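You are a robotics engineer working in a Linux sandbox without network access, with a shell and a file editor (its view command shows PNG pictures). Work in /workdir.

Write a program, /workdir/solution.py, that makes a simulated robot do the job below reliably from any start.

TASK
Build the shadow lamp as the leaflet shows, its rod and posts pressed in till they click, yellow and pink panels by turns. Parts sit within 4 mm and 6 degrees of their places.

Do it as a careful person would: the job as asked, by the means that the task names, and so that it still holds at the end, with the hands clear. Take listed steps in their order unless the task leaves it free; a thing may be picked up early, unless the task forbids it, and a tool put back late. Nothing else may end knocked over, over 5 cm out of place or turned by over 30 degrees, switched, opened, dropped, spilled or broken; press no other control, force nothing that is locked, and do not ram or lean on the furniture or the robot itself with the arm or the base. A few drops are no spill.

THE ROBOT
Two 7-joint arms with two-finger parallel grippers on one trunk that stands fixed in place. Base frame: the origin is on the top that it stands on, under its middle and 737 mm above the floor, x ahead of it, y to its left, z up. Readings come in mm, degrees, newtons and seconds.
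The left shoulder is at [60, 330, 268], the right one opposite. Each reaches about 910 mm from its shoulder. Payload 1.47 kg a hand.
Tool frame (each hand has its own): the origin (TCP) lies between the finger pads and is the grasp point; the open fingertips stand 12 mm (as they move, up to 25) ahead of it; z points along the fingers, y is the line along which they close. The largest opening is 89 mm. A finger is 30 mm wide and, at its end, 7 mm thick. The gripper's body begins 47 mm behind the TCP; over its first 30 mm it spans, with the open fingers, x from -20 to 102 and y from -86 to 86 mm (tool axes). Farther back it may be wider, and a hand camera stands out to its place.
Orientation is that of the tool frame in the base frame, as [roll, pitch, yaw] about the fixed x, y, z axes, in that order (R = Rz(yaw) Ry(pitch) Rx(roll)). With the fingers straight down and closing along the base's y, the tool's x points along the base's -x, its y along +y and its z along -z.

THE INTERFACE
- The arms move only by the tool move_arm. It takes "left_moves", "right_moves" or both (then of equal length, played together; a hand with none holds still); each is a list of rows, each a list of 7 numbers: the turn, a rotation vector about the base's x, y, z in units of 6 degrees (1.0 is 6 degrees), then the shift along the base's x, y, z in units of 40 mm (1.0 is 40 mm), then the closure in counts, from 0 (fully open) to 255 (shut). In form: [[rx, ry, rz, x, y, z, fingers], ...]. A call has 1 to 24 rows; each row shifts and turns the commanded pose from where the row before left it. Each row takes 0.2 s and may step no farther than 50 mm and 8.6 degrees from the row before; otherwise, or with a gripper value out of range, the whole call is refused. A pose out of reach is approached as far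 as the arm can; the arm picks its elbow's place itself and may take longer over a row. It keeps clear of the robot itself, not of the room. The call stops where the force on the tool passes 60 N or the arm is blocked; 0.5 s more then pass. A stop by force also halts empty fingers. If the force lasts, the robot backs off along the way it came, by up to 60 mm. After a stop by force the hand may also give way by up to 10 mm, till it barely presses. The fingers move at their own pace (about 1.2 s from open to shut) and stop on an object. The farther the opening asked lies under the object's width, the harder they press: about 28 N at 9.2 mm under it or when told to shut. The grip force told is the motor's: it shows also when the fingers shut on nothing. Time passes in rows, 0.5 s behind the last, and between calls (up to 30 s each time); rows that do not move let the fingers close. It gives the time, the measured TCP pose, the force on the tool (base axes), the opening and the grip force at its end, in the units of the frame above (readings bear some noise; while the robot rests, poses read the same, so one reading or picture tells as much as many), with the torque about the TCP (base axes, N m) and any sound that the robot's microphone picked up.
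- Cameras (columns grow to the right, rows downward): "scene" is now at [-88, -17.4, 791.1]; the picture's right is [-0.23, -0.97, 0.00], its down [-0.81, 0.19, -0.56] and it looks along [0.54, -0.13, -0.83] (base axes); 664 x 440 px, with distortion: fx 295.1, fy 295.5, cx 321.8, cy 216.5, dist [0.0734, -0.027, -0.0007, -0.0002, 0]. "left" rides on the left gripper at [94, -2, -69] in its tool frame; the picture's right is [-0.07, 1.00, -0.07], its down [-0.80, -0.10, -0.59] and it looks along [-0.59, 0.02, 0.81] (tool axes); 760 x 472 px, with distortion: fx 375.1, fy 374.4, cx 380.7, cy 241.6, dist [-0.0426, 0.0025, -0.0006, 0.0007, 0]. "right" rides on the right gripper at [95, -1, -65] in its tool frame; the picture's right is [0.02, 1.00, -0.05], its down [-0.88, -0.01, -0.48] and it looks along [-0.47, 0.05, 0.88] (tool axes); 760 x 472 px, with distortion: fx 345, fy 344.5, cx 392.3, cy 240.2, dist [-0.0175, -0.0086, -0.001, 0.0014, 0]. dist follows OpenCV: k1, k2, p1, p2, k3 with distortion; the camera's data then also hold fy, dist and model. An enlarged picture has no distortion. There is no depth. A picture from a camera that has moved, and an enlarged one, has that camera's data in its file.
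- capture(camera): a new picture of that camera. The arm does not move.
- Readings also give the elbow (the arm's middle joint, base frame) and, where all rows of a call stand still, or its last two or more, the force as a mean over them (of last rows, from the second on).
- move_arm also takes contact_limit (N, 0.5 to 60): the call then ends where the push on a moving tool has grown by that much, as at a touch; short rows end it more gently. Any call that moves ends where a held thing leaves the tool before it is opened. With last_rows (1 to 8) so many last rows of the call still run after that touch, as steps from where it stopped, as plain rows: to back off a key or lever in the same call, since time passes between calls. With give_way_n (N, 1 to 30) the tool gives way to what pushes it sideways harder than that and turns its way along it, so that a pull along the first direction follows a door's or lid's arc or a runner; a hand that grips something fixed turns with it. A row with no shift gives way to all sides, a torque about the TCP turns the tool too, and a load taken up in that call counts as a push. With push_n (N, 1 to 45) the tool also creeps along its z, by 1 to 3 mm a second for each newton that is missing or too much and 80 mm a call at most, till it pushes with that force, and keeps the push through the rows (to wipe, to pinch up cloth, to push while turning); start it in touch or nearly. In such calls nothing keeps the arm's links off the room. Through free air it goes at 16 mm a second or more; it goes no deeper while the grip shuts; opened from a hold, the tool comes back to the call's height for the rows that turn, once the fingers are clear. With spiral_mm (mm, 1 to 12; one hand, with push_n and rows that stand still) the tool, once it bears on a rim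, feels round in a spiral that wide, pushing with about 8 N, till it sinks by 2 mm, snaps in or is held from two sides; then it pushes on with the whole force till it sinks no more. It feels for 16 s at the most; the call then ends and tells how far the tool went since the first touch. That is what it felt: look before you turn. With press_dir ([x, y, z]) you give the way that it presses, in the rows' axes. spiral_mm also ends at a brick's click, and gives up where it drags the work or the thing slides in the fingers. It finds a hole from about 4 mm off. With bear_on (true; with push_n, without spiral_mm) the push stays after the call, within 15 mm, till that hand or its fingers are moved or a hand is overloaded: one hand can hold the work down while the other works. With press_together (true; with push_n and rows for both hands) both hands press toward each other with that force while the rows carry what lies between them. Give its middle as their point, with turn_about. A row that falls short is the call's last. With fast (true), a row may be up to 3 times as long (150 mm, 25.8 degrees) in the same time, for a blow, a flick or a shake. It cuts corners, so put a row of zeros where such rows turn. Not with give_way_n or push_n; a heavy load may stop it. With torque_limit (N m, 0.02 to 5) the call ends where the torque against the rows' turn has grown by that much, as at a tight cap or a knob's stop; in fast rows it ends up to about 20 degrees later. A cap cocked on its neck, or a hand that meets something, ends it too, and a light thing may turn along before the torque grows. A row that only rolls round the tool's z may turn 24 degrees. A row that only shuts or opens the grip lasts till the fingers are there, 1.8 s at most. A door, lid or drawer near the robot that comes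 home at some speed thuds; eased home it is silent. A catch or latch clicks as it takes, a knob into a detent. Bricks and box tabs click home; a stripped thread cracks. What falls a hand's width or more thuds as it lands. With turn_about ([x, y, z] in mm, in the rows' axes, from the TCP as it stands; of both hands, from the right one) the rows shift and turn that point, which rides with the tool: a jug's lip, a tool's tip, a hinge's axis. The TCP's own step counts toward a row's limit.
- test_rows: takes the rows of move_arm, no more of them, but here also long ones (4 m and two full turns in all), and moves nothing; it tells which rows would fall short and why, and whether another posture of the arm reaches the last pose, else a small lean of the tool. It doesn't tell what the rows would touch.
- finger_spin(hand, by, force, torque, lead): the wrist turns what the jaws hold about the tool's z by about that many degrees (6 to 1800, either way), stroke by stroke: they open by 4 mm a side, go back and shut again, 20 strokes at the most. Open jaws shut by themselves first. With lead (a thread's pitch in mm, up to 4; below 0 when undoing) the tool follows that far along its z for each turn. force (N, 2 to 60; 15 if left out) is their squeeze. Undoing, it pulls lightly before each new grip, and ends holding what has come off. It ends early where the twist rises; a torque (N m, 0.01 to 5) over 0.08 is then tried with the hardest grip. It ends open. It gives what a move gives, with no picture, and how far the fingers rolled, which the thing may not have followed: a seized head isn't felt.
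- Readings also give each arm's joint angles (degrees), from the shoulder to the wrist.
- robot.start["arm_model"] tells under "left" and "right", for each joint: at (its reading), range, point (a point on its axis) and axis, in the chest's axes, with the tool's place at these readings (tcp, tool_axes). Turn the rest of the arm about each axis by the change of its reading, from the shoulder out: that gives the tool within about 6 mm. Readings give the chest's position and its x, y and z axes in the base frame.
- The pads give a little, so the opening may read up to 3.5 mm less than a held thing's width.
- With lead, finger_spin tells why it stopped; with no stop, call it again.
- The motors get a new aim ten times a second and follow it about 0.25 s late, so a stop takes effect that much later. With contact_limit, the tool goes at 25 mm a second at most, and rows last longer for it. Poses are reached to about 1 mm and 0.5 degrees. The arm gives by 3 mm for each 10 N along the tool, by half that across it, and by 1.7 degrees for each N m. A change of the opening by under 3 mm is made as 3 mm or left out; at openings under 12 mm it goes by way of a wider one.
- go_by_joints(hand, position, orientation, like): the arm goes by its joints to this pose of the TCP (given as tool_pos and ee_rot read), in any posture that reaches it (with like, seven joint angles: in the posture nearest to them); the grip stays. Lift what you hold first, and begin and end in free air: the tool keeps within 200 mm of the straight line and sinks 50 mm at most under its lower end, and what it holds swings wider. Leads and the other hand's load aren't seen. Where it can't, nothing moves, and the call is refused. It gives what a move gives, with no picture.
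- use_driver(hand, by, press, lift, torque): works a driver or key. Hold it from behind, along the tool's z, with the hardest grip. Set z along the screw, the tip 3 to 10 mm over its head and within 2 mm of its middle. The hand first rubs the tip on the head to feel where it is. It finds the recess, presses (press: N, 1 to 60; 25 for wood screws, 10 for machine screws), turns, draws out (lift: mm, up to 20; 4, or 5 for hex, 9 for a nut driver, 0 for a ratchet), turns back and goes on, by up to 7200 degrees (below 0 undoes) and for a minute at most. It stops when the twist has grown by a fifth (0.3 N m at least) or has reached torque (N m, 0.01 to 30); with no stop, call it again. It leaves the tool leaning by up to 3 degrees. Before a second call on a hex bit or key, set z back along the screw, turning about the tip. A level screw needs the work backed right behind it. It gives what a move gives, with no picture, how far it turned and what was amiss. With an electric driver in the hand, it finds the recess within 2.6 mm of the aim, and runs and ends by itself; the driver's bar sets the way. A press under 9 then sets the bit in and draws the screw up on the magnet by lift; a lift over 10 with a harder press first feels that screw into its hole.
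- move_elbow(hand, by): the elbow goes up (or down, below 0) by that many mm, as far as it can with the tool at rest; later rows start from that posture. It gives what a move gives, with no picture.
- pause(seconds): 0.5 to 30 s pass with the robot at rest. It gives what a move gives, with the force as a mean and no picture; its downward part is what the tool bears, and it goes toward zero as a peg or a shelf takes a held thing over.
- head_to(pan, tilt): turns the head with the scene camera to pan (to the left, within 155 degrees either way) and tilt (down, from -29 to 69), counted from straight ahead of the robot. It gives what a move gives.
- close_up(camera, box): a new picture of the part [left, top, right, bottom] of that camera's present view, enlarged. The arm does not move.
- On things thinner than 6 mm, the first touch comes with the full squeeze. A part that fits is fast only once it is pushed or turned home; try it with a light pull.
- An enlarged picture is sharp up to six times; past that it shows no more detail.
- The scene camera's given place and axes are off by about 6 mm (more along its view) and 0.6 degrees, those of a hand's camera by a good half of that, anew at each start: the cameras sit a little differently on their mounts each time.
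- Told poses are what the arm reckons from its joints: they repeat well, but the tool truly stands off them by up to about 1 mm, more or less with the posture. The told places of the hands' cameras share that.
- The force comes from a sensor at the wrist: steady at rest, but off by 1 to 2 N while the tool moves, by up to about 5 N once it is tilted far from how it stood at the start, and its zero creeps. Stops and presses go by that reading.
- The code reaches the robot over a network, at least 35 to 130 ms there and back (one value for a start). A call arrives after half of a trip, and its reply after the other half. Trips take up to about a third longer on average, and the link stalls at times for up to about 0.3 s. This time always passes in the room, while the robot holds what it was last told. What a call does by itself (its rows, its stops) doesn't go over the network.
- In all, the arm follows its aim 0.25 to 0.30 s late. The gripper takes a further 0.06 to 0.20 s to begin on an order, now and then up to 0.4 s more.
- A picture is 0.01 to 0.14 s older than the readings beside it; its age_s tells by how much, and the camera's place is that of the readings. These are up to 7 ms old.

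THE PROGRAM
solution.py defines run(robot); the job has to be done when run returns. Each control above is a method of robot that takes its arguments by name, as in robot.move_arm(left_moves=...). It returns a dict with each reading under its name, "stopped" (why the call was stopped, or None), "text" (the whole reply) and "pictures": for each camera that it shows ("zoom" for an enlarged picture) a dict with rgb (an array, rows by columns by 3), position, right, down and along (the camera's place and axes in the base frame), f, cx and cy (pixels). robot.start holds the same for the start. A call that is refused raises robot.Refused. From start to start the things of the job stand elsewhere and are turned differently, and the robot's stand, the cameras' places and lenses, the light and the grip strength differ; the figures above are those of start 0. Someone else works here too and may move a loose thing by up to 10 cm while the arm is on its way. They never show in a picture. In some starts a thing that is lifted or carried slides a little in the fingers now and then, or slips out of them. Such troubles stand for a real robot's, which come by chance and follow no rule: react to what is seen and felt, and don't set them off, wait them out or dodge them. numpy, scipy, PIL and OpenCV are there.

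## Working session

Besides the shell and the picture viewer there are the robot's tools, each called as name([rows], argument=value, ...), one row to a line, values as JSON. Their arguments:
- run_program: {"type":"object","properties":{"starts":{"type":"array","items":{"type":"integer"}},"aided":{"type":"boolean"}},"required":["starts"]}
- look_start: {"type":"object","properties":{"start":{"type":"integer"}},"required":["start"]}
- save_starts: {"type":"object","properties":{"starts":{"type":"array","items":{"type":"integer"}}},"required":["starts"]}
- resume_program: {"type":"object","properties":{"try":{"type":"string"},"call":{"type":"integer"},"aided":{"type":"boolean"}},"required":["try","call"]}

Start 0 reads:
time_s: 0.0
left_tool_pos: [385.2, 71.6, 345.3]
left_ee_rot: [-180.0, 0.0, -180.0]
left_force: [0.0, 0.0, 0.0]
left_wrist_torque: [0.0, 0.0, 0.0]
left_grip_width: 88.8
left_grasp_force: 0.1
left_joint angles: [33.9, -12.2, 4.1, 110.6, 0.9, 81.7, -142.3]
left_elbow: [48.8, 332.9, 565.0]
right_tool_pos: [665.3, -330.1, 216.4]
right_ee_rot: [180.0, 0.0, 180.0]
right_force: [0.0, 0.0, 0.0]
right_wrist_torque: [0.0, 0.0, 0.0]
right_grip_width: 88.8
right_grasp_force: 0.0
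right_joint angles: [30.1, 33.2, -41.4, 81.7, 22.1, 73.4, 167.0]
right_elbow: [245.0, -263.0, 492.0]
chest position: [-0.2, -0.1, 267.9]
chest axes: [[1.0, 0.0, 0.0], [0.0, 1.0, 0.0], [0.0, 0.0, 1.0]]
head pan, tilt: [-13.6, 56.3]
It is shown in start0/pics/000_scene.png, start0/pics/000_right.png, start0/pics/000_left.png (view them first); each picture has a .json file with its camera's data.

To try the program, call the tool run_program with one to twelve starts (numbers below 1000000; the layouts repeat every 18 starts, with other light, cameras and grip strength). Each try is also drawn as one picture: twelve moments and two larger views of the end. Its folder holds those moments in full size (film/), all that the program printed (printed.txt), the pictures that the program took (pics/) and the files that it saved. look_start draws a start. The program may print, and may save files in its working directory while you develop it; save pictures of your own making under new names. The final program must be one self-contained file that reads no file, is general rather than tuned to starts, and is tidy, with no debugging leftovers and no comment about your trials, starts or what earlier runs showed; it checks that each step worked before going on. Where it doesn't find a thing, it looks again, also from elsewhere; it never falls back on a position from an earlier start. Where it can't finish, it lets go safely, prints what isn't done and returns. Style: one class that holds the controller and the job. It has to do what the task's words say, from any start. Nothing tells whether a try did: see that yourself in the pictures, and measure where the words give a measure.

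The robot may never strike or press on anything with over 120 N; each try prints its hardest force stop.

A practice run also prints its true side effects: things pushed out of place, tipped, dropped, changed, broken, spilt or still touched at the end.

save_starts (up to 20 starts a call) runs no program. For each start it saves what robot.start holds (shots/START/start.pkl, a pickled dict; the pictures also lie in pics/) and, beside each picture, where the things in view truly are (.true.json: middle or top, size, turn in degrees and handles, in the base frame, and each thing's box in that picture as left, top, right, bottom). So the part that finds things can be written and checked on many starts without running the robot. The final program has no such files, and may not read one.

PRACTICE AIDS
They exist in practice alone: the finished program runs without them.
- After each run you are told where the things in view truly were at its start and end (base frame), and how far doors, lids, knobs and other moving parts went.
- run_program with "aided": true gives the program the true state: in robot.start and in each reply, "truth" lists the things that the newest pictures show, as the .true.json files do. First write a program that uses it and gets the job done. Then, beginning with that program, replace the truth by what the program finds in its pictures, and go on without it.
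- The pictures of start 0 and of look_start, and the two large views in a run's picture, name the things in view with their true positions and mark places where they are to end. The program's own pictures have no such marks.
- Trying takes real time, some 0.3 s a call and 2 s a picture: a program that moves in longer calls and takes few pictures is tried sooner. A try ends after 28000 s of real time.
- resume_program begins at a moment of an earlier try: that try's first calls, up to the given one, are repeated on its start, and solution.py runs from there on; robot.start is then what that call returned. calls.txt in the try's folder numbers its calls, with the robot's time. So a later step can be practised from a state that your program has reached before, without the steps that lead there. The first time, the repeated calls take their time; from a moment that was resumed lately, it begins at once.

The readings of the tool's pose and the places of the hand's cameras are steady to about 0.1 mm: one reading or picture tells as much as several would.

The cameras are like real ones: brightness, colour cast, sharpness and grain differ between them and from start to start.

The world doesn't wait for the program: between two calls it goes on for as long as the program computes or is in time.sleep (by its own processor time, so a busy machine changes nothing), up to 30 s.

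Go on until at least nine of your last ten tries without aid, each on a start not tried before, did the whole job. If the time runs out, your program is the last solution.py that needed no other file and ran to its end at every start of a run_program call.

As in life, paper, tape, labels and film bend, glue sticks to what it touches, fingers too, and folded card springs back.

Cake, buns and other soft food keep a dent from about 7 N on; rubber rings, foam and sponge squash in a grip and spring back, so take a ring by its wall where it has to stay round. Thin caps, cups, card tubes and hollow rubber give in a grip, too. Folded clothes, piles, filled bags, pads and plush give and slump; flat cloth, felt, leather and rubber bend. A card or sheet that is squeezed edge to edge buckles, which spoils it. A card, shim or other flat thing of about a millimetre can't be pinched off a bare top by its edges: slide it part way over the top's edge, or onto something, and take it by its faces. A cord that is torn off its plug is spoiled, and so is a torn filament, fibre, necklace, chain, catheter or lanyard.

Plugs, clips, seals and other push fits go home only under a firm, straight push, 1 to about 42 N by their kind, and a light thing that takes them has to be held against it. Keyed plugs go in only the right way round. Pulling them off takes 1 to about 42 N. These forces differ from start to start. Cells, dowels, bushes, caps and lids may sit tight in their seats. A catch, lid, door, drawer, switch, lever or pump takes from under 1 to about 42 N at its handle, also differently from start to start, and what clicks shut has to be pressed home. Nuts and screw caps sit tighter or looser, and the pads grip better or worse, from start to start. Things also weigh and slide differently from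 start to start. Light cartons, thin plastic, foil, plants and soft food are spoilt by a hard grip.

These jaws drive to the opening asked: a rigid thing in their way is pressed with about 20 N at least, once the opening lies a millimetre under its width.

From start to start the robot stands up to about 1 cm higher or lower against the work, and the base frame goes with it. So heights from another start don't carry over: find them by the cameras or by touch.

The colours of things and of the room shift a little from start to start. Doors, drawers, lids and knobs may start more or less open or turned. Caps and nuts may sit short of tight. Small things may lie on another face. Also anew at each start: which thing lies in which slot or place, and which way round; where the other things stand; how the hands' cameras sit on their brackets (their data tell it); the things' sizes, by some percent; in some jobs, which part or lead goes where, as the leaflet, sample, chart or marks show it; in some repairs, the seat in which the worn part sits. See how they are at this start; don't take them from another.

```bash
cd /workdir && ls -laR . | head -50 && cat start0/pics/*.json; nproc; free -g; python3 -c "import cv2, scipy, numpy; print(cv2.__version__, scipy.__version__, numpy.__version__)"
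```

```text
.:
total 16
drwxr-xr-x  4 agent agent 4096 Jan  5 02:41 .
drwxr-xr-x 22 root  root  4096 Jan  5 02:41 ..
drwxr-xr-x  2 agent agent 4096 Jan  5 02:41 pics
drwxr-xr-x  3 agent agent 4096 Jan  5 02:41 start0

./pics:
total 8
drwxr-xr-x 2 agent agent 4096 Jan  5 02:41 .
drwxr-xr-x 4 agent agent 4096 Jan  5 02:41 ..

./start0:
total 12
drwxr-xr-x 3 agent agent 4096 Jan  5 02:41 .
drwxr-xr-x 4 agent agent 4096 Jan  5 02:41 ..
drwxr-xr-x 2 agent agent 4096 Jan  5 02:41 pics

./start0/pics:
total 1432
drwxr-xr-x 2 agent agent   4096 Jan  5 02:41 .
drwxr-xr-x 3 agent agent   4096 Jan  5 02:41 ..
-rw-r--r-- 1 agent agent    273 Jan  1  1970 000_left.json
-rw-r--r-- 1 agent agent 518197 Jan  1  1970 000_left.png
-rw-r--r-- 1 agent agent    274 Jan  1  1970 000_right.json
-rw-r--r-- 1 agent agent 460896 Jan  1  1970 000_right.png
-rw-r--r-- 1 agent agent    273 Jan  1  1970 000_scene.json
-rw-r--r-- 1 agent agent 460620 Jan  1  1970 000_scene.png
{"position": [293.2, 69.5, 414.9], "right": [0.0679, 0.9951, 0.0724], "down": [0.8039, -0.0976, 0.5867], "along": [0.5909, 0.0185, -0.8065], "f": 375.1, "cx": 380.7, "cy": 241.6, "fy": 374.4, "dist": [-0.0426, 0.0025, -0.0006, 0.0007, 0], "model": "radial", "age_s": 0.036}{"position": [570.6, -331.5, 280.0], "right": [-0.0166, 0.9986, 0.0511], "down": [0.8794, -0.0097, 0.476], "along": [0.4758, 0.0529, -0.878], "f": 345.0, "cx": 392.3, "cy": 240.2, "fy": 344.5, "dist": [-0.0175, -0.0086, -0.001, 0.0014, 0], "model": "radial", "age_s": 0.034}{"position": [-88.0, -17.4, 791.1], "right": [-0.2343, -0.9722, 0.0], "down": [-0.8084, 0.1949, -0.5554], "along": [0.54, -0.1301, -0.8316], "f": 295.1, "cx": 321.8, "cy": 216.5, "fy": 295.5, "dist": [0.0734, -0.027, -0.0007, -0.0002, 0], "model": "radial", "age_s": 0.021}2
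               total        used        free      shared  buff/cache   available
Mem:               3           0           3           0           0           3
Swap:              0           0           0
4.12.0 1.16.1 2.3.5
```

View /workdir/start0/pics/000_scene.png

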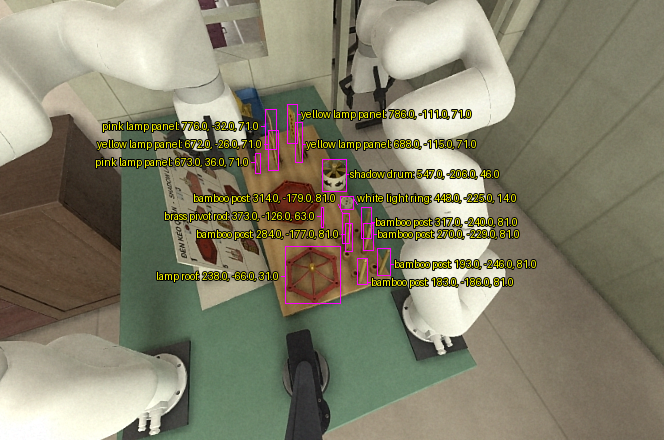

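View /workdir/start0/pics/000_right.png

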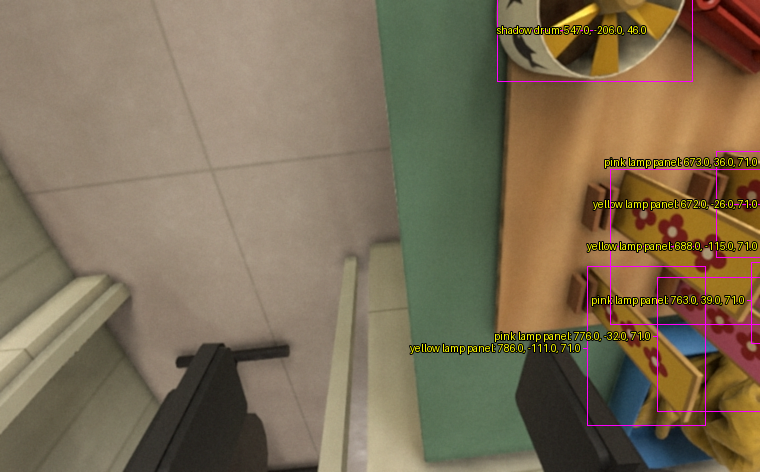

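View /workdir/start0/pics/000_left.png

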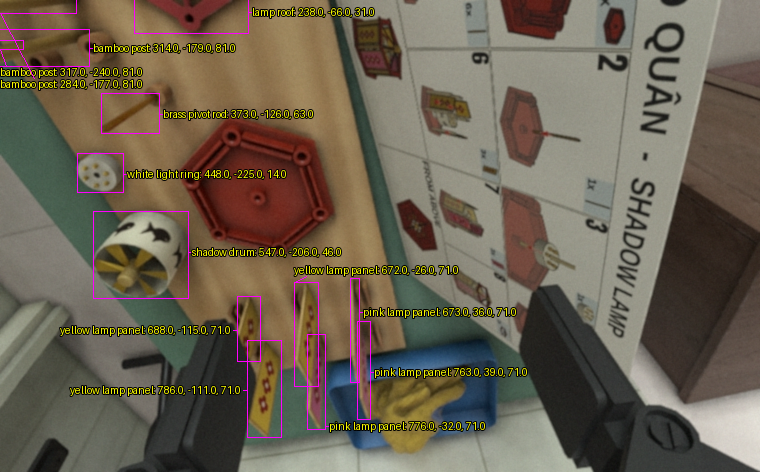

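save_starts(starts=[0,1,2,3,4,5,6,7,8,9,10,11,12,13,14,15,16,17])

```text
shots/0: start.pkl, pics/000_scene.true.json, pics/000_right.true.json, pics/000_left.true.json
shots/1: start.pkl, pics/000_scene.true.json, pics/000_right.true.json, pics/000_left.true.json
shots/2: start.pkl, pics/000_scene.true.json, pics/000_right.true.json, pics/000_left.true.json
shots/3: start.pkl, pics/000_scene.true.json, pics/000_right.true.json, pics/000_left.true.json
shots/4: start.pkl, pics/000_scene.true.json, pics/000_right.true.json, pics/000_left.true.json
shots/5: start.pkl, pics/000_scene.true.json, pics/000_right.true.json, pics/000_left.true.json
shots/6: start.pkl, pics/000_scene.true.json, pics/000_right.true.json, pics/000_left.true.json
shots/7: start.pkl, pics/000_scene.true.json, pics/000_right.true.json, pics/000_left.true.json
shots/8: start.pkl, pics/000_scene.true.json, pics/000_right.true.json, pics/000_left.true.json
shots/9: start.pkl, pics/000_scene.true.json, pics/000_right.true.json, pics/000_left.true.json
shots/10: start.pkl, pics/000_scene.true.json, pics/000_right.true.json, pics/000_left.true.json
shots/11: start.pkl, pics/000_scene.true.json, pics/000_right.true.json, pics/000_left.true.json
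shots/12: start.pkl, pics/000_scene.true.json, pics/000_right.true.json, pics/000_left.true.json
shots/13: start.pkl, pics/000_scene.true.json, pics/000_right.true.json, pics/000_left.true.json
shots/14: start.pkl, pics/000_scene.true.json, pics/000_right.true.json, pics/000_left.true.json
shots/15: start.pkl, pics/000_scene.true.json, pics/000_right.true.json, pics/000_left.true.json
shots/16: start.pkl, pics/000_scene.true.json, pics/000_right.true.json, pics/000_left.true.json
shots/17: start.pkl, pics/000_scene.true.json, pics/000_right.true.json, pics/000_left.true.json
```

look_start(start=1)

```text
time_s: 0.0
left_tool_pos: [376.5, 107.5, 328.0]
left_ee_rot: [180.0, 0.0, -179.9]
left_force: [0.0, 0.0, 0.0]
left_wrist_torque: [0.0, 0.0, 0.0]
left_grip_width: 88.8
left_grasp_force: 0.2
left_joint angles: [53.1, -18.6, -15.2, 118.7, -4.8, 79.4, -140.3]
left_elbow: [44.1, 375.1, 562.0]
right_tool_pos: [665.1, -330.1, 216.3]
right_ee_rot: [-180.0, 0.0, 180.0]
right_force: [0.0, 0.0, 0.0]
right_wrist_torque: [0.0, 0.0, 0.0]
right_grip_width: 88.8
right_grasp_force: 0.1
right_joint angles: [-38.1, 38.7, 55.0, 80.9, -31.7, 76.6, -161.8]
right_elbow: [249.1, -424.0, 478.0]
chest position: [0.0, -0.1, 267.9]
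chest axes: [[1.0, 0.0, 0.0], [0.0, 1.0, 0.0], [0.0, 0.0, 1.0]]
head pan, tilt: [-2.0, 58.8]
pictures: runs/002_start1/pics/000_scene.png, runs/002_start1/pics/000_right.png, runs/002_start1/pics/000_left.png
```

```bash
cd /workdir && cat shots/0/pics/000_scene.true.json; echo; cat shots/0/pics/000_left.true.json; echo; python3 -c "
import pickle
d=pickle.load(open('shots/0/start.pkl','rb'))
for k,v in d.items():
    if k=='pictures':
        for c,p in v.items(): print(c,{a:(b.shape if hasattr(b,'shape') and b.size>9 else b) for a,b in p.items()})
    else: print(k,repr(v))
"
```

```text
{"time_s": 0.0, "things": [{"name": "white light ring", "centre": [448.0, -225.0, 14.0], "size": [40.0, 38.0, 21.0], "yaw": 96.0, "tilt": 0, "foot_top_z": [4.0, 25.0], "box": [340, 196, 353, 209]}, {"name": "shadow drum", "centre": [547.0, -206.0, 46.0], "size": [82.0, 82.0, 84.0], "yaw": 70.0, "tilt": 0, "foot_top_z": [4.0, 88.0], "box": [322, 159, 346, 191]}, {"name": "yellow lamp panel", "centre": [672.0, -26.0, 71.0], "size": [53.0, 4.0, 134.0], "yaw": -172.0, "tilt": 0, "foot_top_z": [4.0, 138.0], "box": [268, 130, 278, 170]}, {"name": "pink lamp panel", "centre": [673.0, 36.0, 71.0], "size": [53.0, 4.0, 134.0], "yaw": 180.0, "tilt": 0, "foot_top_z": [4.0, 138.0], "box": [255, 153, 260, 173]}, {"name": "yellow lamp panel", "centre": [786.0, -111.0, 71.0], "size": [53.0, 4.0, 134.0], "yaw": -165.0, "tilt": 0, "foot_top_z": [4.0, 138.0], "box": [287, 104, 297, 143]}, {"name": "pink lamp panel", "centre": [763.0, 39.0, 71.0], "size": [53.0, 4.0, 134.0], "yaw": -175.0, "tilt": 0, "foot_top_z": [4.0, 138.0]}, {"name": "yellow lamp panel", "centre": [688.0, -115.0, 71.0], "size": [53.0, 4.0, 134.0], "yaw": 1.0, "tilt": 0, "foot_top_z": [4.0, 138.0], "box": [295, 122, 302, 162]}, {"name":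 "pink lamp panel", "centre": [776.0, -32.0, 71.0], "size": [53.0, 4.0, 134.0], "yaw": 7.0, "tilt": 0, "foot_top_z": [4.0, 138.0], "box": [265, 109, 276, 149]}, {"name": "lamp roof", "centre": [238.0, -66.0, 31.0], "size": [167.0, 145.0, 55.0], "yaw": 112.0, "tilt": 0, "foot_top_z": [4.0, 59.0], "box": [285, 246, 340, 303]}, {"name": "brass pivot rod", "centre": [373.0, -126.0, 63.0], "size": [6.0, 5.0, 118.0], "yaw": 97.0, "tilt": 0, "foot_top_z": [4.0, 122.0], "box": [321, 207, 323, 227]}, {"name": "bamboo post", "centre": [193.0, -246.0, 81.0], "size": [9.0, 9.0, 155.0], "yaw": 77.0, "tilt": 0, "foot_top_z": [4.0, 159.0], "box": [377, 248, 390, 275]}, {"name": "bamboo post", "centre": [270.0, -229.0, 81.0], "size": [9.0, 9.0, 155.0], "yaw": 36.0, "tilt": 0, "foot_top_z": [4.0, 159.0], "box": [363, 223, 373, 250]}, {"name": "bamboo post", "centre": [317.0, -240.0, 81.0], "size": [9.0, 9.0, 155.0], "yaw": 126.0, "tilt": 0, "foot_top_z": [4.0, 159.0], "box": [361, 207, 371, 238]}, {"name": "bamboo post", "centre": [183.0, -186.0, 81.0], "size": [9.0, 9.0, 155.0], "yaw": 152.0, "tilt": 0, "foot_top_z": [4.0, 159.0], "box": [357, 258, 367, 284]}, {"name": "bamboo post", "centre": [284.0, -177.0, 81.0], "size": [9.0, 9.0, 155.0], "yaw": 93.0, "tilt": 0, "foot_top_z": [4.0, 159.0], "box": [345, 223, 352, 251]}, {"name": "bamboo post", "centre": [314.0, -179.0, 81.0], "size": [9.0, 9.0, 155.0], "yaw": -37.0, "tilt": 0, "foot_top_z": [4.0, 159.0], "box": [342, 213, 349, 243]}]}
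{"time_s": 0.0, "things": [{"name": "white light ring", "centre": [448.0, -225.0, 14.0], "size": [40.0, 38.0, 21.0], "yaw": 96.0, "tilt": 0, "foot_top_z": [4.0, 25.0], "box": [77, 153, 123, 192]}, {"name": "shadow drum", "centre": [547.0, -206.0, 46.0], "size": [82.0, 82.0, 84.0], "yaw": 70.0, "tilt": 0, "foot_top_z": [4.0, 88.0], "box": [93, 211, 188, 298]}, {"name": "yellow lamp panel", "centre": [672.0, -26.0, 71.0], "size": [53.0, 4.0, 134.0], "yaw": -172.0, "tilt": 0, "foot_top_z": [4.0, 138.0], "box": [294, 282, 318, 386]}, {"name": "pink lamp panel", "centre": [673.0, 36.0, 71.0], "size": [53.0, 4.0, 134.0], "yaw": 180.0, "tilt": 0, "foot_top_z": [4.0, 138.0], "box": [350, 278, 359, 382]}, {"name": "yellow lamp panel", "centre": [786.0, -111.0, 71.0], "size": [53.0, 4.0, 134.0], "yaw": -165.0, "tilt": 0, "foot_top_z": [4.0, 138.0], "box": [247, 340, 281, 437]}, {"name": "pink lamp panel", "centre": [763.0, 39.0, 71.0], "size": [53.0, 4.0, 134.0], "yaw": -175.0, "tilt": 0, "foot_top_z": [4.0, 138.0], "box": [357, 321, 370, 419]}, {"name": "yellow lamp panel", "centre": [688.0, -115.0, 71.0], "size": [53.0, 4.0, 134.0], "yaw": 1.0, "tilt": 0, "foot_top_z": [4.0, 138.0], "box": [237, 296, 260, 361]}, {"name": "pink lamp panel", "centre": [776.0, -32.0, 71.0], "size": [53.0, 4.0, 134.0], "yaw": 7.0, "tilt": 0, "foot_top_z": [4.0, 138.0], "box": [307, 334, 325, 429]}, {"name": "lamp roof", "centre": [238.0, -66.0, 31.0], "size": [167.0, 145.0, 55.0], "yaw": 112.0, "tilt": 0, "foot_top_z": [4.0, 59.0], "box": [134, -10, 248, 33]}, {"name": "brass pivot rod", "centre": [373.0, -126.0, 63.0], "size": [6.0, 5.0, 118.0], "yaw": 97.0, "tilt": 0, "foot_top_z": [4.0, 122.0], "box": [101, 93, 159, 133]}, {"name": "bamboo post", "centre": [193.0, -246.0, 81.0], "size": [9.0, 9.0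, 155.0], "yaw": 77.0, "tilt": 0, "foot_top_z": [4.0, 159.0]}, {"name": "bamboo post", "centre": [270.0, -229.0, 81.0], "size": [9.0, 9.0, 155.0], "yaw": 36.0, "tilt": 0, "foot_top_z": [4.0, 159.0]}, {"name": "bamboo post", "centre": [317.0, -240.0, 81.0], "size": [9.0, 9.0, 155.0], "yaw": 126.0, "tilt": 0, "foot_top_z": [4.0, 159.0], "box": [-10, 40, 23, 49]}, {"name": "bamboo post", "centre": [183.0, -186.0, 81.0], "size": [9.0, 9.0, 155.0], "yaw": 152.0, "tilt": 0, "foot_top_z": [4.0, 159.0]}, {"name": "bamboo post", "centre": [284.0, -177.0, 81.0], "size": [9.0, 9.0, 155.0], "yaw": 93.0, "tilt": 0, "foot_top_z": [4.0, 159.0], "box": [-8, -5, 76, 13]}, {"name": "bamboo post", "centre": [314.0, -179.0, 81.0], "size": [9.0, 9.0, 155.0], "yaw": -37.0, "tilt": 0, "foot_top_z": [4.0, 159.0], "box": [-11, 29, 89, 66]}]}
stopped None
text 'time_s: 0.0\nleft_tool_pos: [385.2, 71.6, 345.3]\nleft_ee_rot: [-180.0, 0.0, -180.0]\nleft_force: [0.0, 0.0, 0.0]\nleft_wrist_torque: [0.0, 0.0, 0.0]\nleft_grip_width: 88.8\nleft_grasp_force: 0.1\nleft_joint angles: [33.9, -12.2, 4.1, 110.6, 0.9, 81.7, -142.3]\nleft_elbow: [48.8, 332.9, 565.0]\nright_tool_pos: [665.3, -330.1, 216.4]\nright_ee_rot: [180.0, 0.0, 180.0]\nright_force: [0.0, 0.0, 0.0]\nright_wrist_torque: [0.0, 0.0, 0.0]\nright_grip_width: 88.8\nright_grasp_force: 0.0\nright_joint angles: [30.1, 33.2, -41.4, 81.7, 22.1, 73.4, 167.0]\nright_elbow: [245.0, -263.0, 492.0]\nchest position: [-0.2, -0.1, 267.9]\nchest axes: [[1.0, 0.0, 0.0], [0.0, 1.0, 0.0], [0.0, 0.0, 1.0]]\nhead pan, tilt: [-13.6, 56.3]'
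time_s 0.0
left_tool_pos [385.2, 71.6, 345.3]
left_ee_rot [-180.0, 0.0, -180.0]
left_force [0.0, 0.0, 0.0]
left_wrist_torque [0.0, 0.0, 0.0]
left_grip_width 88.8
left_grasp_force 0.1
left_joint angles [33.9, -12.2, 4.1, 110.6, 0.9, 81.7, -142.3]
left_elbow [48.8, 332.9, 565.0]
right_tool_pos [665.3, -330.1, 216.4]
right_ee_rot [180.0, 0.0, 180.0]
right_force [0.0, 0.0, 0.0]
right_wrist_torque [0.0, 0.0, 0.0]
right_grip_width 88.8
right_grasp_force 0.0
right_joint angles [30.1, 33.2, -41.4, 81.7, 22.1, 73.4, 167.0]
right_elbow [245.0, -263.0, 492.0]
chest position [-0.2, -0.1, 267.9]
chest axes [[1.0, 0.0, 0.0], [0.0, 1.0, 0.0], [0.0, 0.0, 1.0]]
head pan, tilt [-13.6, 56.3]
scene {'position': array([-88. , -17.4, 791.1]), 'right': array([-0.2343, -0.9722,  0.    ]), 'down': array([-0.8084,  0.1949, -0.5554]), 'along': array([ 0.54  , -0.1301, -0.8316]), 'f': 295.1, 'cx': 321.8, 'cy': 216.5, 'fy': 295.5, 'dist': array([ 0.0734, -0.027 , -0.0007, -0.0002,  0.    ]), 'model': 'radial', 'age_s': 0.021, 'rgb': (440, 664, 3)}
right {'position': array([ 570.6, -331.5,  280. ]), 'right': array([-0.0166,  0.9986,  0.0511]), 'down': array([ 0.8794, -0.0097,  0.476 ]), 'along': array([ 0.4758,  0.0529, -0.878 ]), 'f': 345.0, 'cx': 392.3, 'cy': 240.2, 'fy': 344.5, 'dist': array([-0.0175, -0.0086, -0.001 ,  0.0014,  0.    ]), 'model': 'radial', 'age_s': 0.034, 'rgb': (472, 760, 3)}
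left {'position': array([293.2,  69.5, 414.9]), 'right': array([0.0679, 0.9951, 0.0724]), 'down': array([ 0.8039, -0.0976,  0.5867]), 'along': array([ 0.5909,  0.0185, -0.8065]), 'f': 375.1, 'cx': 380.7, 'cy': 241.6, 'fy': 374.4, 'dist': array([-0.0426,  0.0025, -0.0006,  0.0007,  0.    ]), 'model': 'radial', 'age_s': 0.036, 'rgb': (472, 760, 3)}
arm_model {'left': {'at': [33.86, -12.24, 4.07, 110.57, 0.9, 81.67, -142.3], 'range': [[-175.0, 175.0], [-116.0, 118.0], [-175.0, 175.0], [-3.0, 181.0], [-175.0, 175.0], [-95.0, 178.0], [-175.0, 175.0]], 'point': [[60.0, 330.0, 0.0], [60.0, 330.0, 0.0], [8.4, 364.6, 286.4], [48.8, 333.0, 297.5], [325.1, 117.9, 324.4], [325.1, 117.9, 324.4], [385.2, 71.4, 227.3]], 'axis': [[0.0, 0.0, -1.0], [0.5572, 0.8304, 0.0], [0.1761, -0.1181, -0.9773], [0.6133, 0.7897, 0.015], [-0.7827, 0.6052, 0.1453], [0.6116, 0.7912, -0.0004], [0.0007, 0.0001, 1.0]], 'slides': [False, False, False, False, False, False, False], 'tcp': [385.1, 71.4, 77.5], 'tool_axes': [[-1.0, 0.0001, 0.0007], [0.0001, 1.0, -0.0001], [-0.0007, -0.0001, -1.0]]}, 'right': {'at': [30.05, 33.15, -41.35, 81.67, 22.13, 73.41, 167.01], 'range': [[-175.0, 175.0], [-116.0, 118.0], [-175.0, 175.0], [-3.0, 181.0], [-175.0, 175.0], [-95.0, 178.0], [-175.0, 175.0]], 'point': [[60.0, -330.0, 0.0], [60.0, -330.0, 0.0], [198.7, -249.8, 245.3], [244.6, -263.3, 223.8], [591.1, -313.0, 195.0], [591.1, -313.0, 195.0], [665.2, -330.0, 98.1]], 'axis': [[0.0, 0.0, 1.0], [-0.5008, 0.8656, 0.0], [0.4733, 0.2738, 0.8372], [0.1029, 0.9267, -0.3613], [0.9342, -0.2148, -0.2848], [0.224, 0.9746, -0.0002], [0.0006, -0.0004, -1.0]], 'slides': [False, False, False, False, False, False, False], 'tcp': [665.3, -330.1, -51.7], 'tool_axes': [[-1.0, -0.0008, -0.0006], [-0.0008, 1.0, -0.0004], [0.0006, -0.0004,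 -1.0]]}}
```

View /workdir/runs/002_start1/pics/000_scene.png

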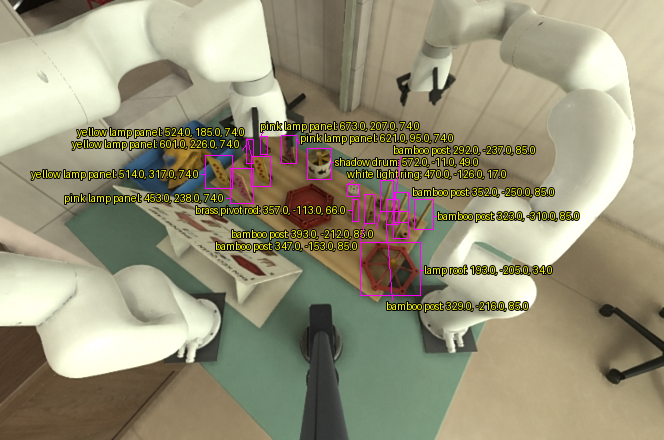

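```bash
cd /workdir && mkdir -p tmp && cat > tmp/mont.py <<'E'
import pickle, numpy as np, cv2, json
ims=[]
for s in range(18):
    d=pickle.load(open(f'shots/{s}/start.pkl','rb'))
    im=d['pictures']['scene']['rgb'][:,:,::-1].copy()
    cv2.putText(im,str(s),(10,30),0,1,(0,0,255),2)
    ims.append(im)
    t=json.load(open(f'shots/{s}/pics/000_scene.true.json'))['things']
    print(s,d['left_tool_pos'],d['left_ee_rot'],d['right_tool_pos'],d['right_ee_rot'],d['head pan, tilt'],d['pictures']['scene']['position'],im.shape,d['pictures']['left']['rgb'].shape,d['chest position'])
    seen=set()
    print('    ',end='')
    for x in t:
        n=x['name'].split()[-1]
        if n not in seen:
            seen.add(n); print(n,[int(v) for v in x['size']],[int(v) for v in x['foot_top_z']],x['tilt'],end='; ')
    print(len(t))
for k in range(3):
    cv2.imwrite(f'tmp/m{k}.png',np.vstack([np.hstack(ims[k*6+r*2:k*6+r*2+2]) for r in range(3)]))
E
python3 tmp/mont.py
```

```text
0 [385.2, 71.6, 345.3] [-180.0, 0.0, -180.0] [665.3, -330.1, 216.4] [180.0, 0.0, 180.0] [-13.6, 56.3] [-88.  -17.4 791.1] (440, 664, 3) (472, 760, 3) [-0.2, -0.1, 267.9]
    ring [40, 38, 21] [4, 25] 0; drum [82, 82, 84] [4, 88] 0; panel [53, 4, 134] [4, 138] 0; roof [167, 145, 55] [4, 59] 0; rod [6, 5, 118] [4, 122] 0; post [9, 9, 155] [4, 159] 0; 16
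1 [376.5, 107.5, 328.0] [180.0, 0.0, -179.9] [665.1, -330.1, 216.3] [-180.0, 0.0, 180.0] [-2.0, 58.8] [-89.   -2.5 788. ] (440, 664, 3) (472, 760, 3) [0.0, -0.1, 267.9]
    ring [40, 38, 21] [7, 28] 0; drum [83, 83, 85] [7, 91] 0; panel [53, 4, 135] [7, 142] 0; roof [168, 146, 55] [7, 62] 0; rod [6, 5, 119] [7, 126] 0; post [10, 10, 156] [7, 163] 0; 16
2 [462.2, 28.9, 331.4] [180.0, 0.0, -180.0] [423.2, -325.7, 302.8] [-179.9, 0.0, -180.0] [-22.6, 57.1] [-92.5 -28.1 790.1] (440, 664, 3) (472, 760, 3) [0.2, -0.0, 268.0]
    ring [40, 38, 21] [3, 24] 0; drum [83, 83, 85] [3, 89] 0; panel [54, 4, 136] [3, 139] 0; roof [169, 147, 56] [3, 59] 0; rod [6, 5, 120] [3, 123] 0; post [10, 10, 157] [3, 160] 0; 16
3 [462.0, -21.2, 292.4] [-180.0, 0.0, -179.9] [410.3, -401.4, 341.7] [-180.0, 0.1, -179.9] [-20.8, 55.1] [-89.5 -26.7 792.7] (440, 664, 3) (472, 760, 3) [0.0, -0.0, 267.9]
    ring [40, 38, 21] [9, 30] 0; drum [83, 83, 84] [9, 94] 0; panel [53, 4, 135] [9, 144] 0; roof [168, 145, 55] [9, 64] 0; rod [6, 5, 119] [9, 128] 0; post [9, 9, 156] [9, 165] 0; 16
4 [456.7, 447.9, 327.2] [180.0, -0.1, 180.0] [463.2, -3.0, 277.3] [179.9, 0.0, 179.9] [16.7, 52.7] [-85.3  22.3 795.8] (440, 664, 3) (472, 760, 3) [-0.0, -0.0, 267.9]
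    ring [39, 37, 20] [4, 25] 0; drum [81, 81, 83] [4, 87] 0; panel [52, 4, 132] [4, 136] 0; roof [165, 142, 54] [4, 58] 0; rod [6, 5, 116] [4, 120] 0; post [9, 9, 152] [4, 157] 0; 16
5 [369.8, 278.1, 311.6] [179.9, 0.0, 179.8] [454.7, -87.7, 259.5] [180.0, 0.0, -180.0] [10.9, 53.7] [-84.4  14.5 794.6] (440, 664, 3) (472, 760, 3) [0.1, -0.1, 267.9]
    ring [40, 38, 21] [8, 29] 0; drum [83, 83, 85] [8, 93] 0; panel [54, 4, 136] [8, 144] 0; roof [169, 147, 56] [8, 63] 0; rod [6, 5, 120] [8, 127] 0; post [10, 10, 157] [8, 165] 0; 16
6 [398.6, 234.9, 265.5] [180.0, 0.0, 180.0] [433.6, -329.9, 265.7] [180.0, 0.0, 179.9] [-1.6, 59.4] [-89.7  -2.  787.2] (440, 664, 3) (472, 760, 3) [0.1, 0.0, 268.0]
    ring [40, 38, 21] [-3, 35] 23; drum [83, 83, 85] [10, 95] 0; panel [53, 4, 136] [10, 146] 0; roof [169, 146, 55] [10, 65] 0; rod [6, 5, 119] [10, 129] 0; post [10, 10, 157] [10, 167] 0; 16
7 [370.1, 129.4, 332.2] [-180.0, 0.0, -180.0] [665.3, -330.1, 216.4] [-180.0, 0.0, 180.0] [-2.2, 61.4] [-92.2  -2.6 784.9] (440, 664, 3) (472, 760, 3) [-0.2, 0.0, 268.0]
    ring [41, 39, 22] [11, 32] 0; drum [86, 86, 88] [11, 99] 0; panel [55, 4, 140] [11, 151] 0; roof [175, 151, 57] [11, 68] 0; rod [6, 6, 123] [11, 134] 0; post [10, 10, 162] [11, 172] 0; 16
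8 [430.3, 170.6, 269.6] [180.0, 0.0, -180.0] [549.9, -330.9, 269.2] [-180.0, 0.0, 179.9] [-7.0, 57.8] [-88.4  -8.8 789.2] (440, 664, 3) (472, 760, 3) [0.1, 0.1, 267.9]
    ring [42, 40, 22] [12, 34] 0; drum [86, 86, 88] [12, 100] 0; panel [56, 4, 141] [12, 153] 0; roof [176, 152, 58] [12, 69] 0; rod [6, 6, 124] [12, 136] 0; post [10, 10, 163] [12, 175] 0; 16
9 [377.5, 103.6, 311.1] [179.9, -0.1, 180.0] [665.4, -329.1, 216.5] [179.9, 0.1, -179.9] [2.6, 59.2] [-89.5   3.3 787.5] (440, 664, 3) (472, 760, 3) [-0.0, 0.2, 268.0]
    ring [42, 40, 22] [10, 32] 0; drum [87, 87, 89] [10, 99] 0; panel [56, 4, 142] [10, 152] 0; roof [176, 153, 58] [10, 68] 0; rod [6, 6, 125] [10, 135] 0; post [10, 10, 163] [10, 174] 0; 16
10 [417.6, 199.6, 264.2] [-180.0, 0.0, 179.9] [424.9, -184.0, 296.2] [180.0, 0.0, 179.9] [-0.7, 58.5] [-88.6  -0.9 788.3] (440, 664, 3) (472, 760, 3) [0.1, 0.1, 267.9]
    ring [41, 39, 21] [7, 28] 0; drum [85, 85, 86] [7, 94] 0; panel [54, 4, 138] [7, 61] 90; roof [172, 149, 56] [7, 63] 0; rod [6, 6, 121] [7, 129] 0; post [10, 10, 159] [7, 166] 0; 16
11 [370.9, 277.2, 354.5] [180.0, 0.0, -180.0] [457.5, -70.3, 260.2] [180.0, 0.0, -180.0] [8.4, 53.8] [-84.1  11.3 794.4] (440, 664, 3) (472, 760, 3) [0.2, -0.0, 267.8]
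    ring [40, 38, 21] [6, 27] 0; drum [84, 84, 86] [6, 91] 0; panel [54, 4, 137] [6, 142] 0; roof [170, 147, 56] [6, 61] 0; rod [6, 5, 120] [6, 126] 0; post [10, 10, 158] [6, 163] 0; 16
12 [422.5, 188.9, 279.5] [179.9, 0.0, -179.8] [549.5, -330.4, 279.3] [-179.9, 0.0, 179.9] [7.1, 58.9] [-89.6   8.8 787.8] (440, 664, 3) (472, 760, 3) [0.1, -0.1, 268.1]
    ring [39, 37, 20] [-9, 28] 20; drum [80, 80, 82] [4, 86] 0; panel [52, 4, 131] [4, 135] 0; roof [164, 142, 54] [4, 58] 0; rod [6, 5, 116] [4, 120] 0; post [9, 9, 152] [4, 156] 0; 16
13 [389.5, 42.4, 317.9] [179.9, 0.2, -180.0] [393.8, -342.2, 288.4] [179.9, -0.1, 179.9] [-16.0, 55.2] [-87.7 -20.7 792.5] (440, 664, 3) (472, 760, 3) [0.1, 0.0, 268.0]
    ring [39, 37, 21] [8, 28] 0; drum [81, 81, 83] [8, 91] 0; panel [52, 4, 133] [8, 140] 0; roof [165, 143, 54] [8, 62] 0; rod [6, 5, 117] [8, 125] 0; post [9, 9, 153] [8, 161] 0; 16
14 [423.6, 186.9, 314.3] [-180.0, 0.0, 180.0] [549.7, -330.0, 314.1] [-180.0, 0.1, 179.9] [-3.7, 60.7] [-91.4  -4.4 785.6] (440, 664, 3) (472, 760, 3) [0.1, 0.1, 267.9]
    ring [42, 40, 22] [8, 30] 0; drum [87, 87, 89] [8, 97] 0; panel [56, 4, 142] [8, 150] 0; roof [177, 153, 58] [8, 66] 0; rod [6, 6, 125] [8, 133] 0; post [10, 10, 164] [8, 172] 0; 16
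15 [438.7, 148.0, 255.8] [-180.0, -0.1, -179.9] [549.7, -330.6, 256.0] [-180.0, 0.1, 179.9] [0.0, 61.7] [-92.6  -0.  784.5] (440, 664, 3) (472, 760, 3) [0.1, 0.1, 268.0]
    ring [40, 38, 21] [9, 30] 0; drum [83, 83, 85] [9, 93] 0; panel [53, 4, 135] [9, 144] 0; roof [169, 146, 55] [9, 64] 0; rod [6, 5, 119] [9, 128] 0; post [10, 10, 156] [9, 165] 0; 16
16 [430.5, 245.4, 269.8] [-180.0, 0.0, -180.0] [549.4, -330.2, 269.5] [180.0, 0.0, -180.0] [-3.3, 60.0] [-90.5  -4.  786.6] (440, 664, 3) (472, 760, 3) [-0.0, 0.2, 268.0]
    ring [40, 38, 21] [8, 29] 0; drum [83, 83, 85] [8, 93] 0; panel [54, 4, 136] [8, 144] 0; roof [169, 147, 56] [8, 63] 0; rod [6, 5, 120] [8, 127] 0; post [10, 10, 157] [8, 165] 0; 16
17 [461.6, -31.6, 332.3] [180.0, 0.0, 180.0] [385.8, -400.6, 306.8] [180.0, 0.0, 180.0] [-33.5, 51.9] [-93.2 -44.1 795.5] (440, 664, 3) (472, 760, 3) [0.0, -0.0, 267.9]
    ring [41, 39, 22] [4, 25] 0; drum [85, 85, 87] [4, 91] 0; panel [55, 4, 139] [4, 143] 0; roof [174, 150, 57] [4, 60] 0; rod [6, 6, 123] [4, 126] 0; post [10, 10, 161] [4, 164] 0; 16
```

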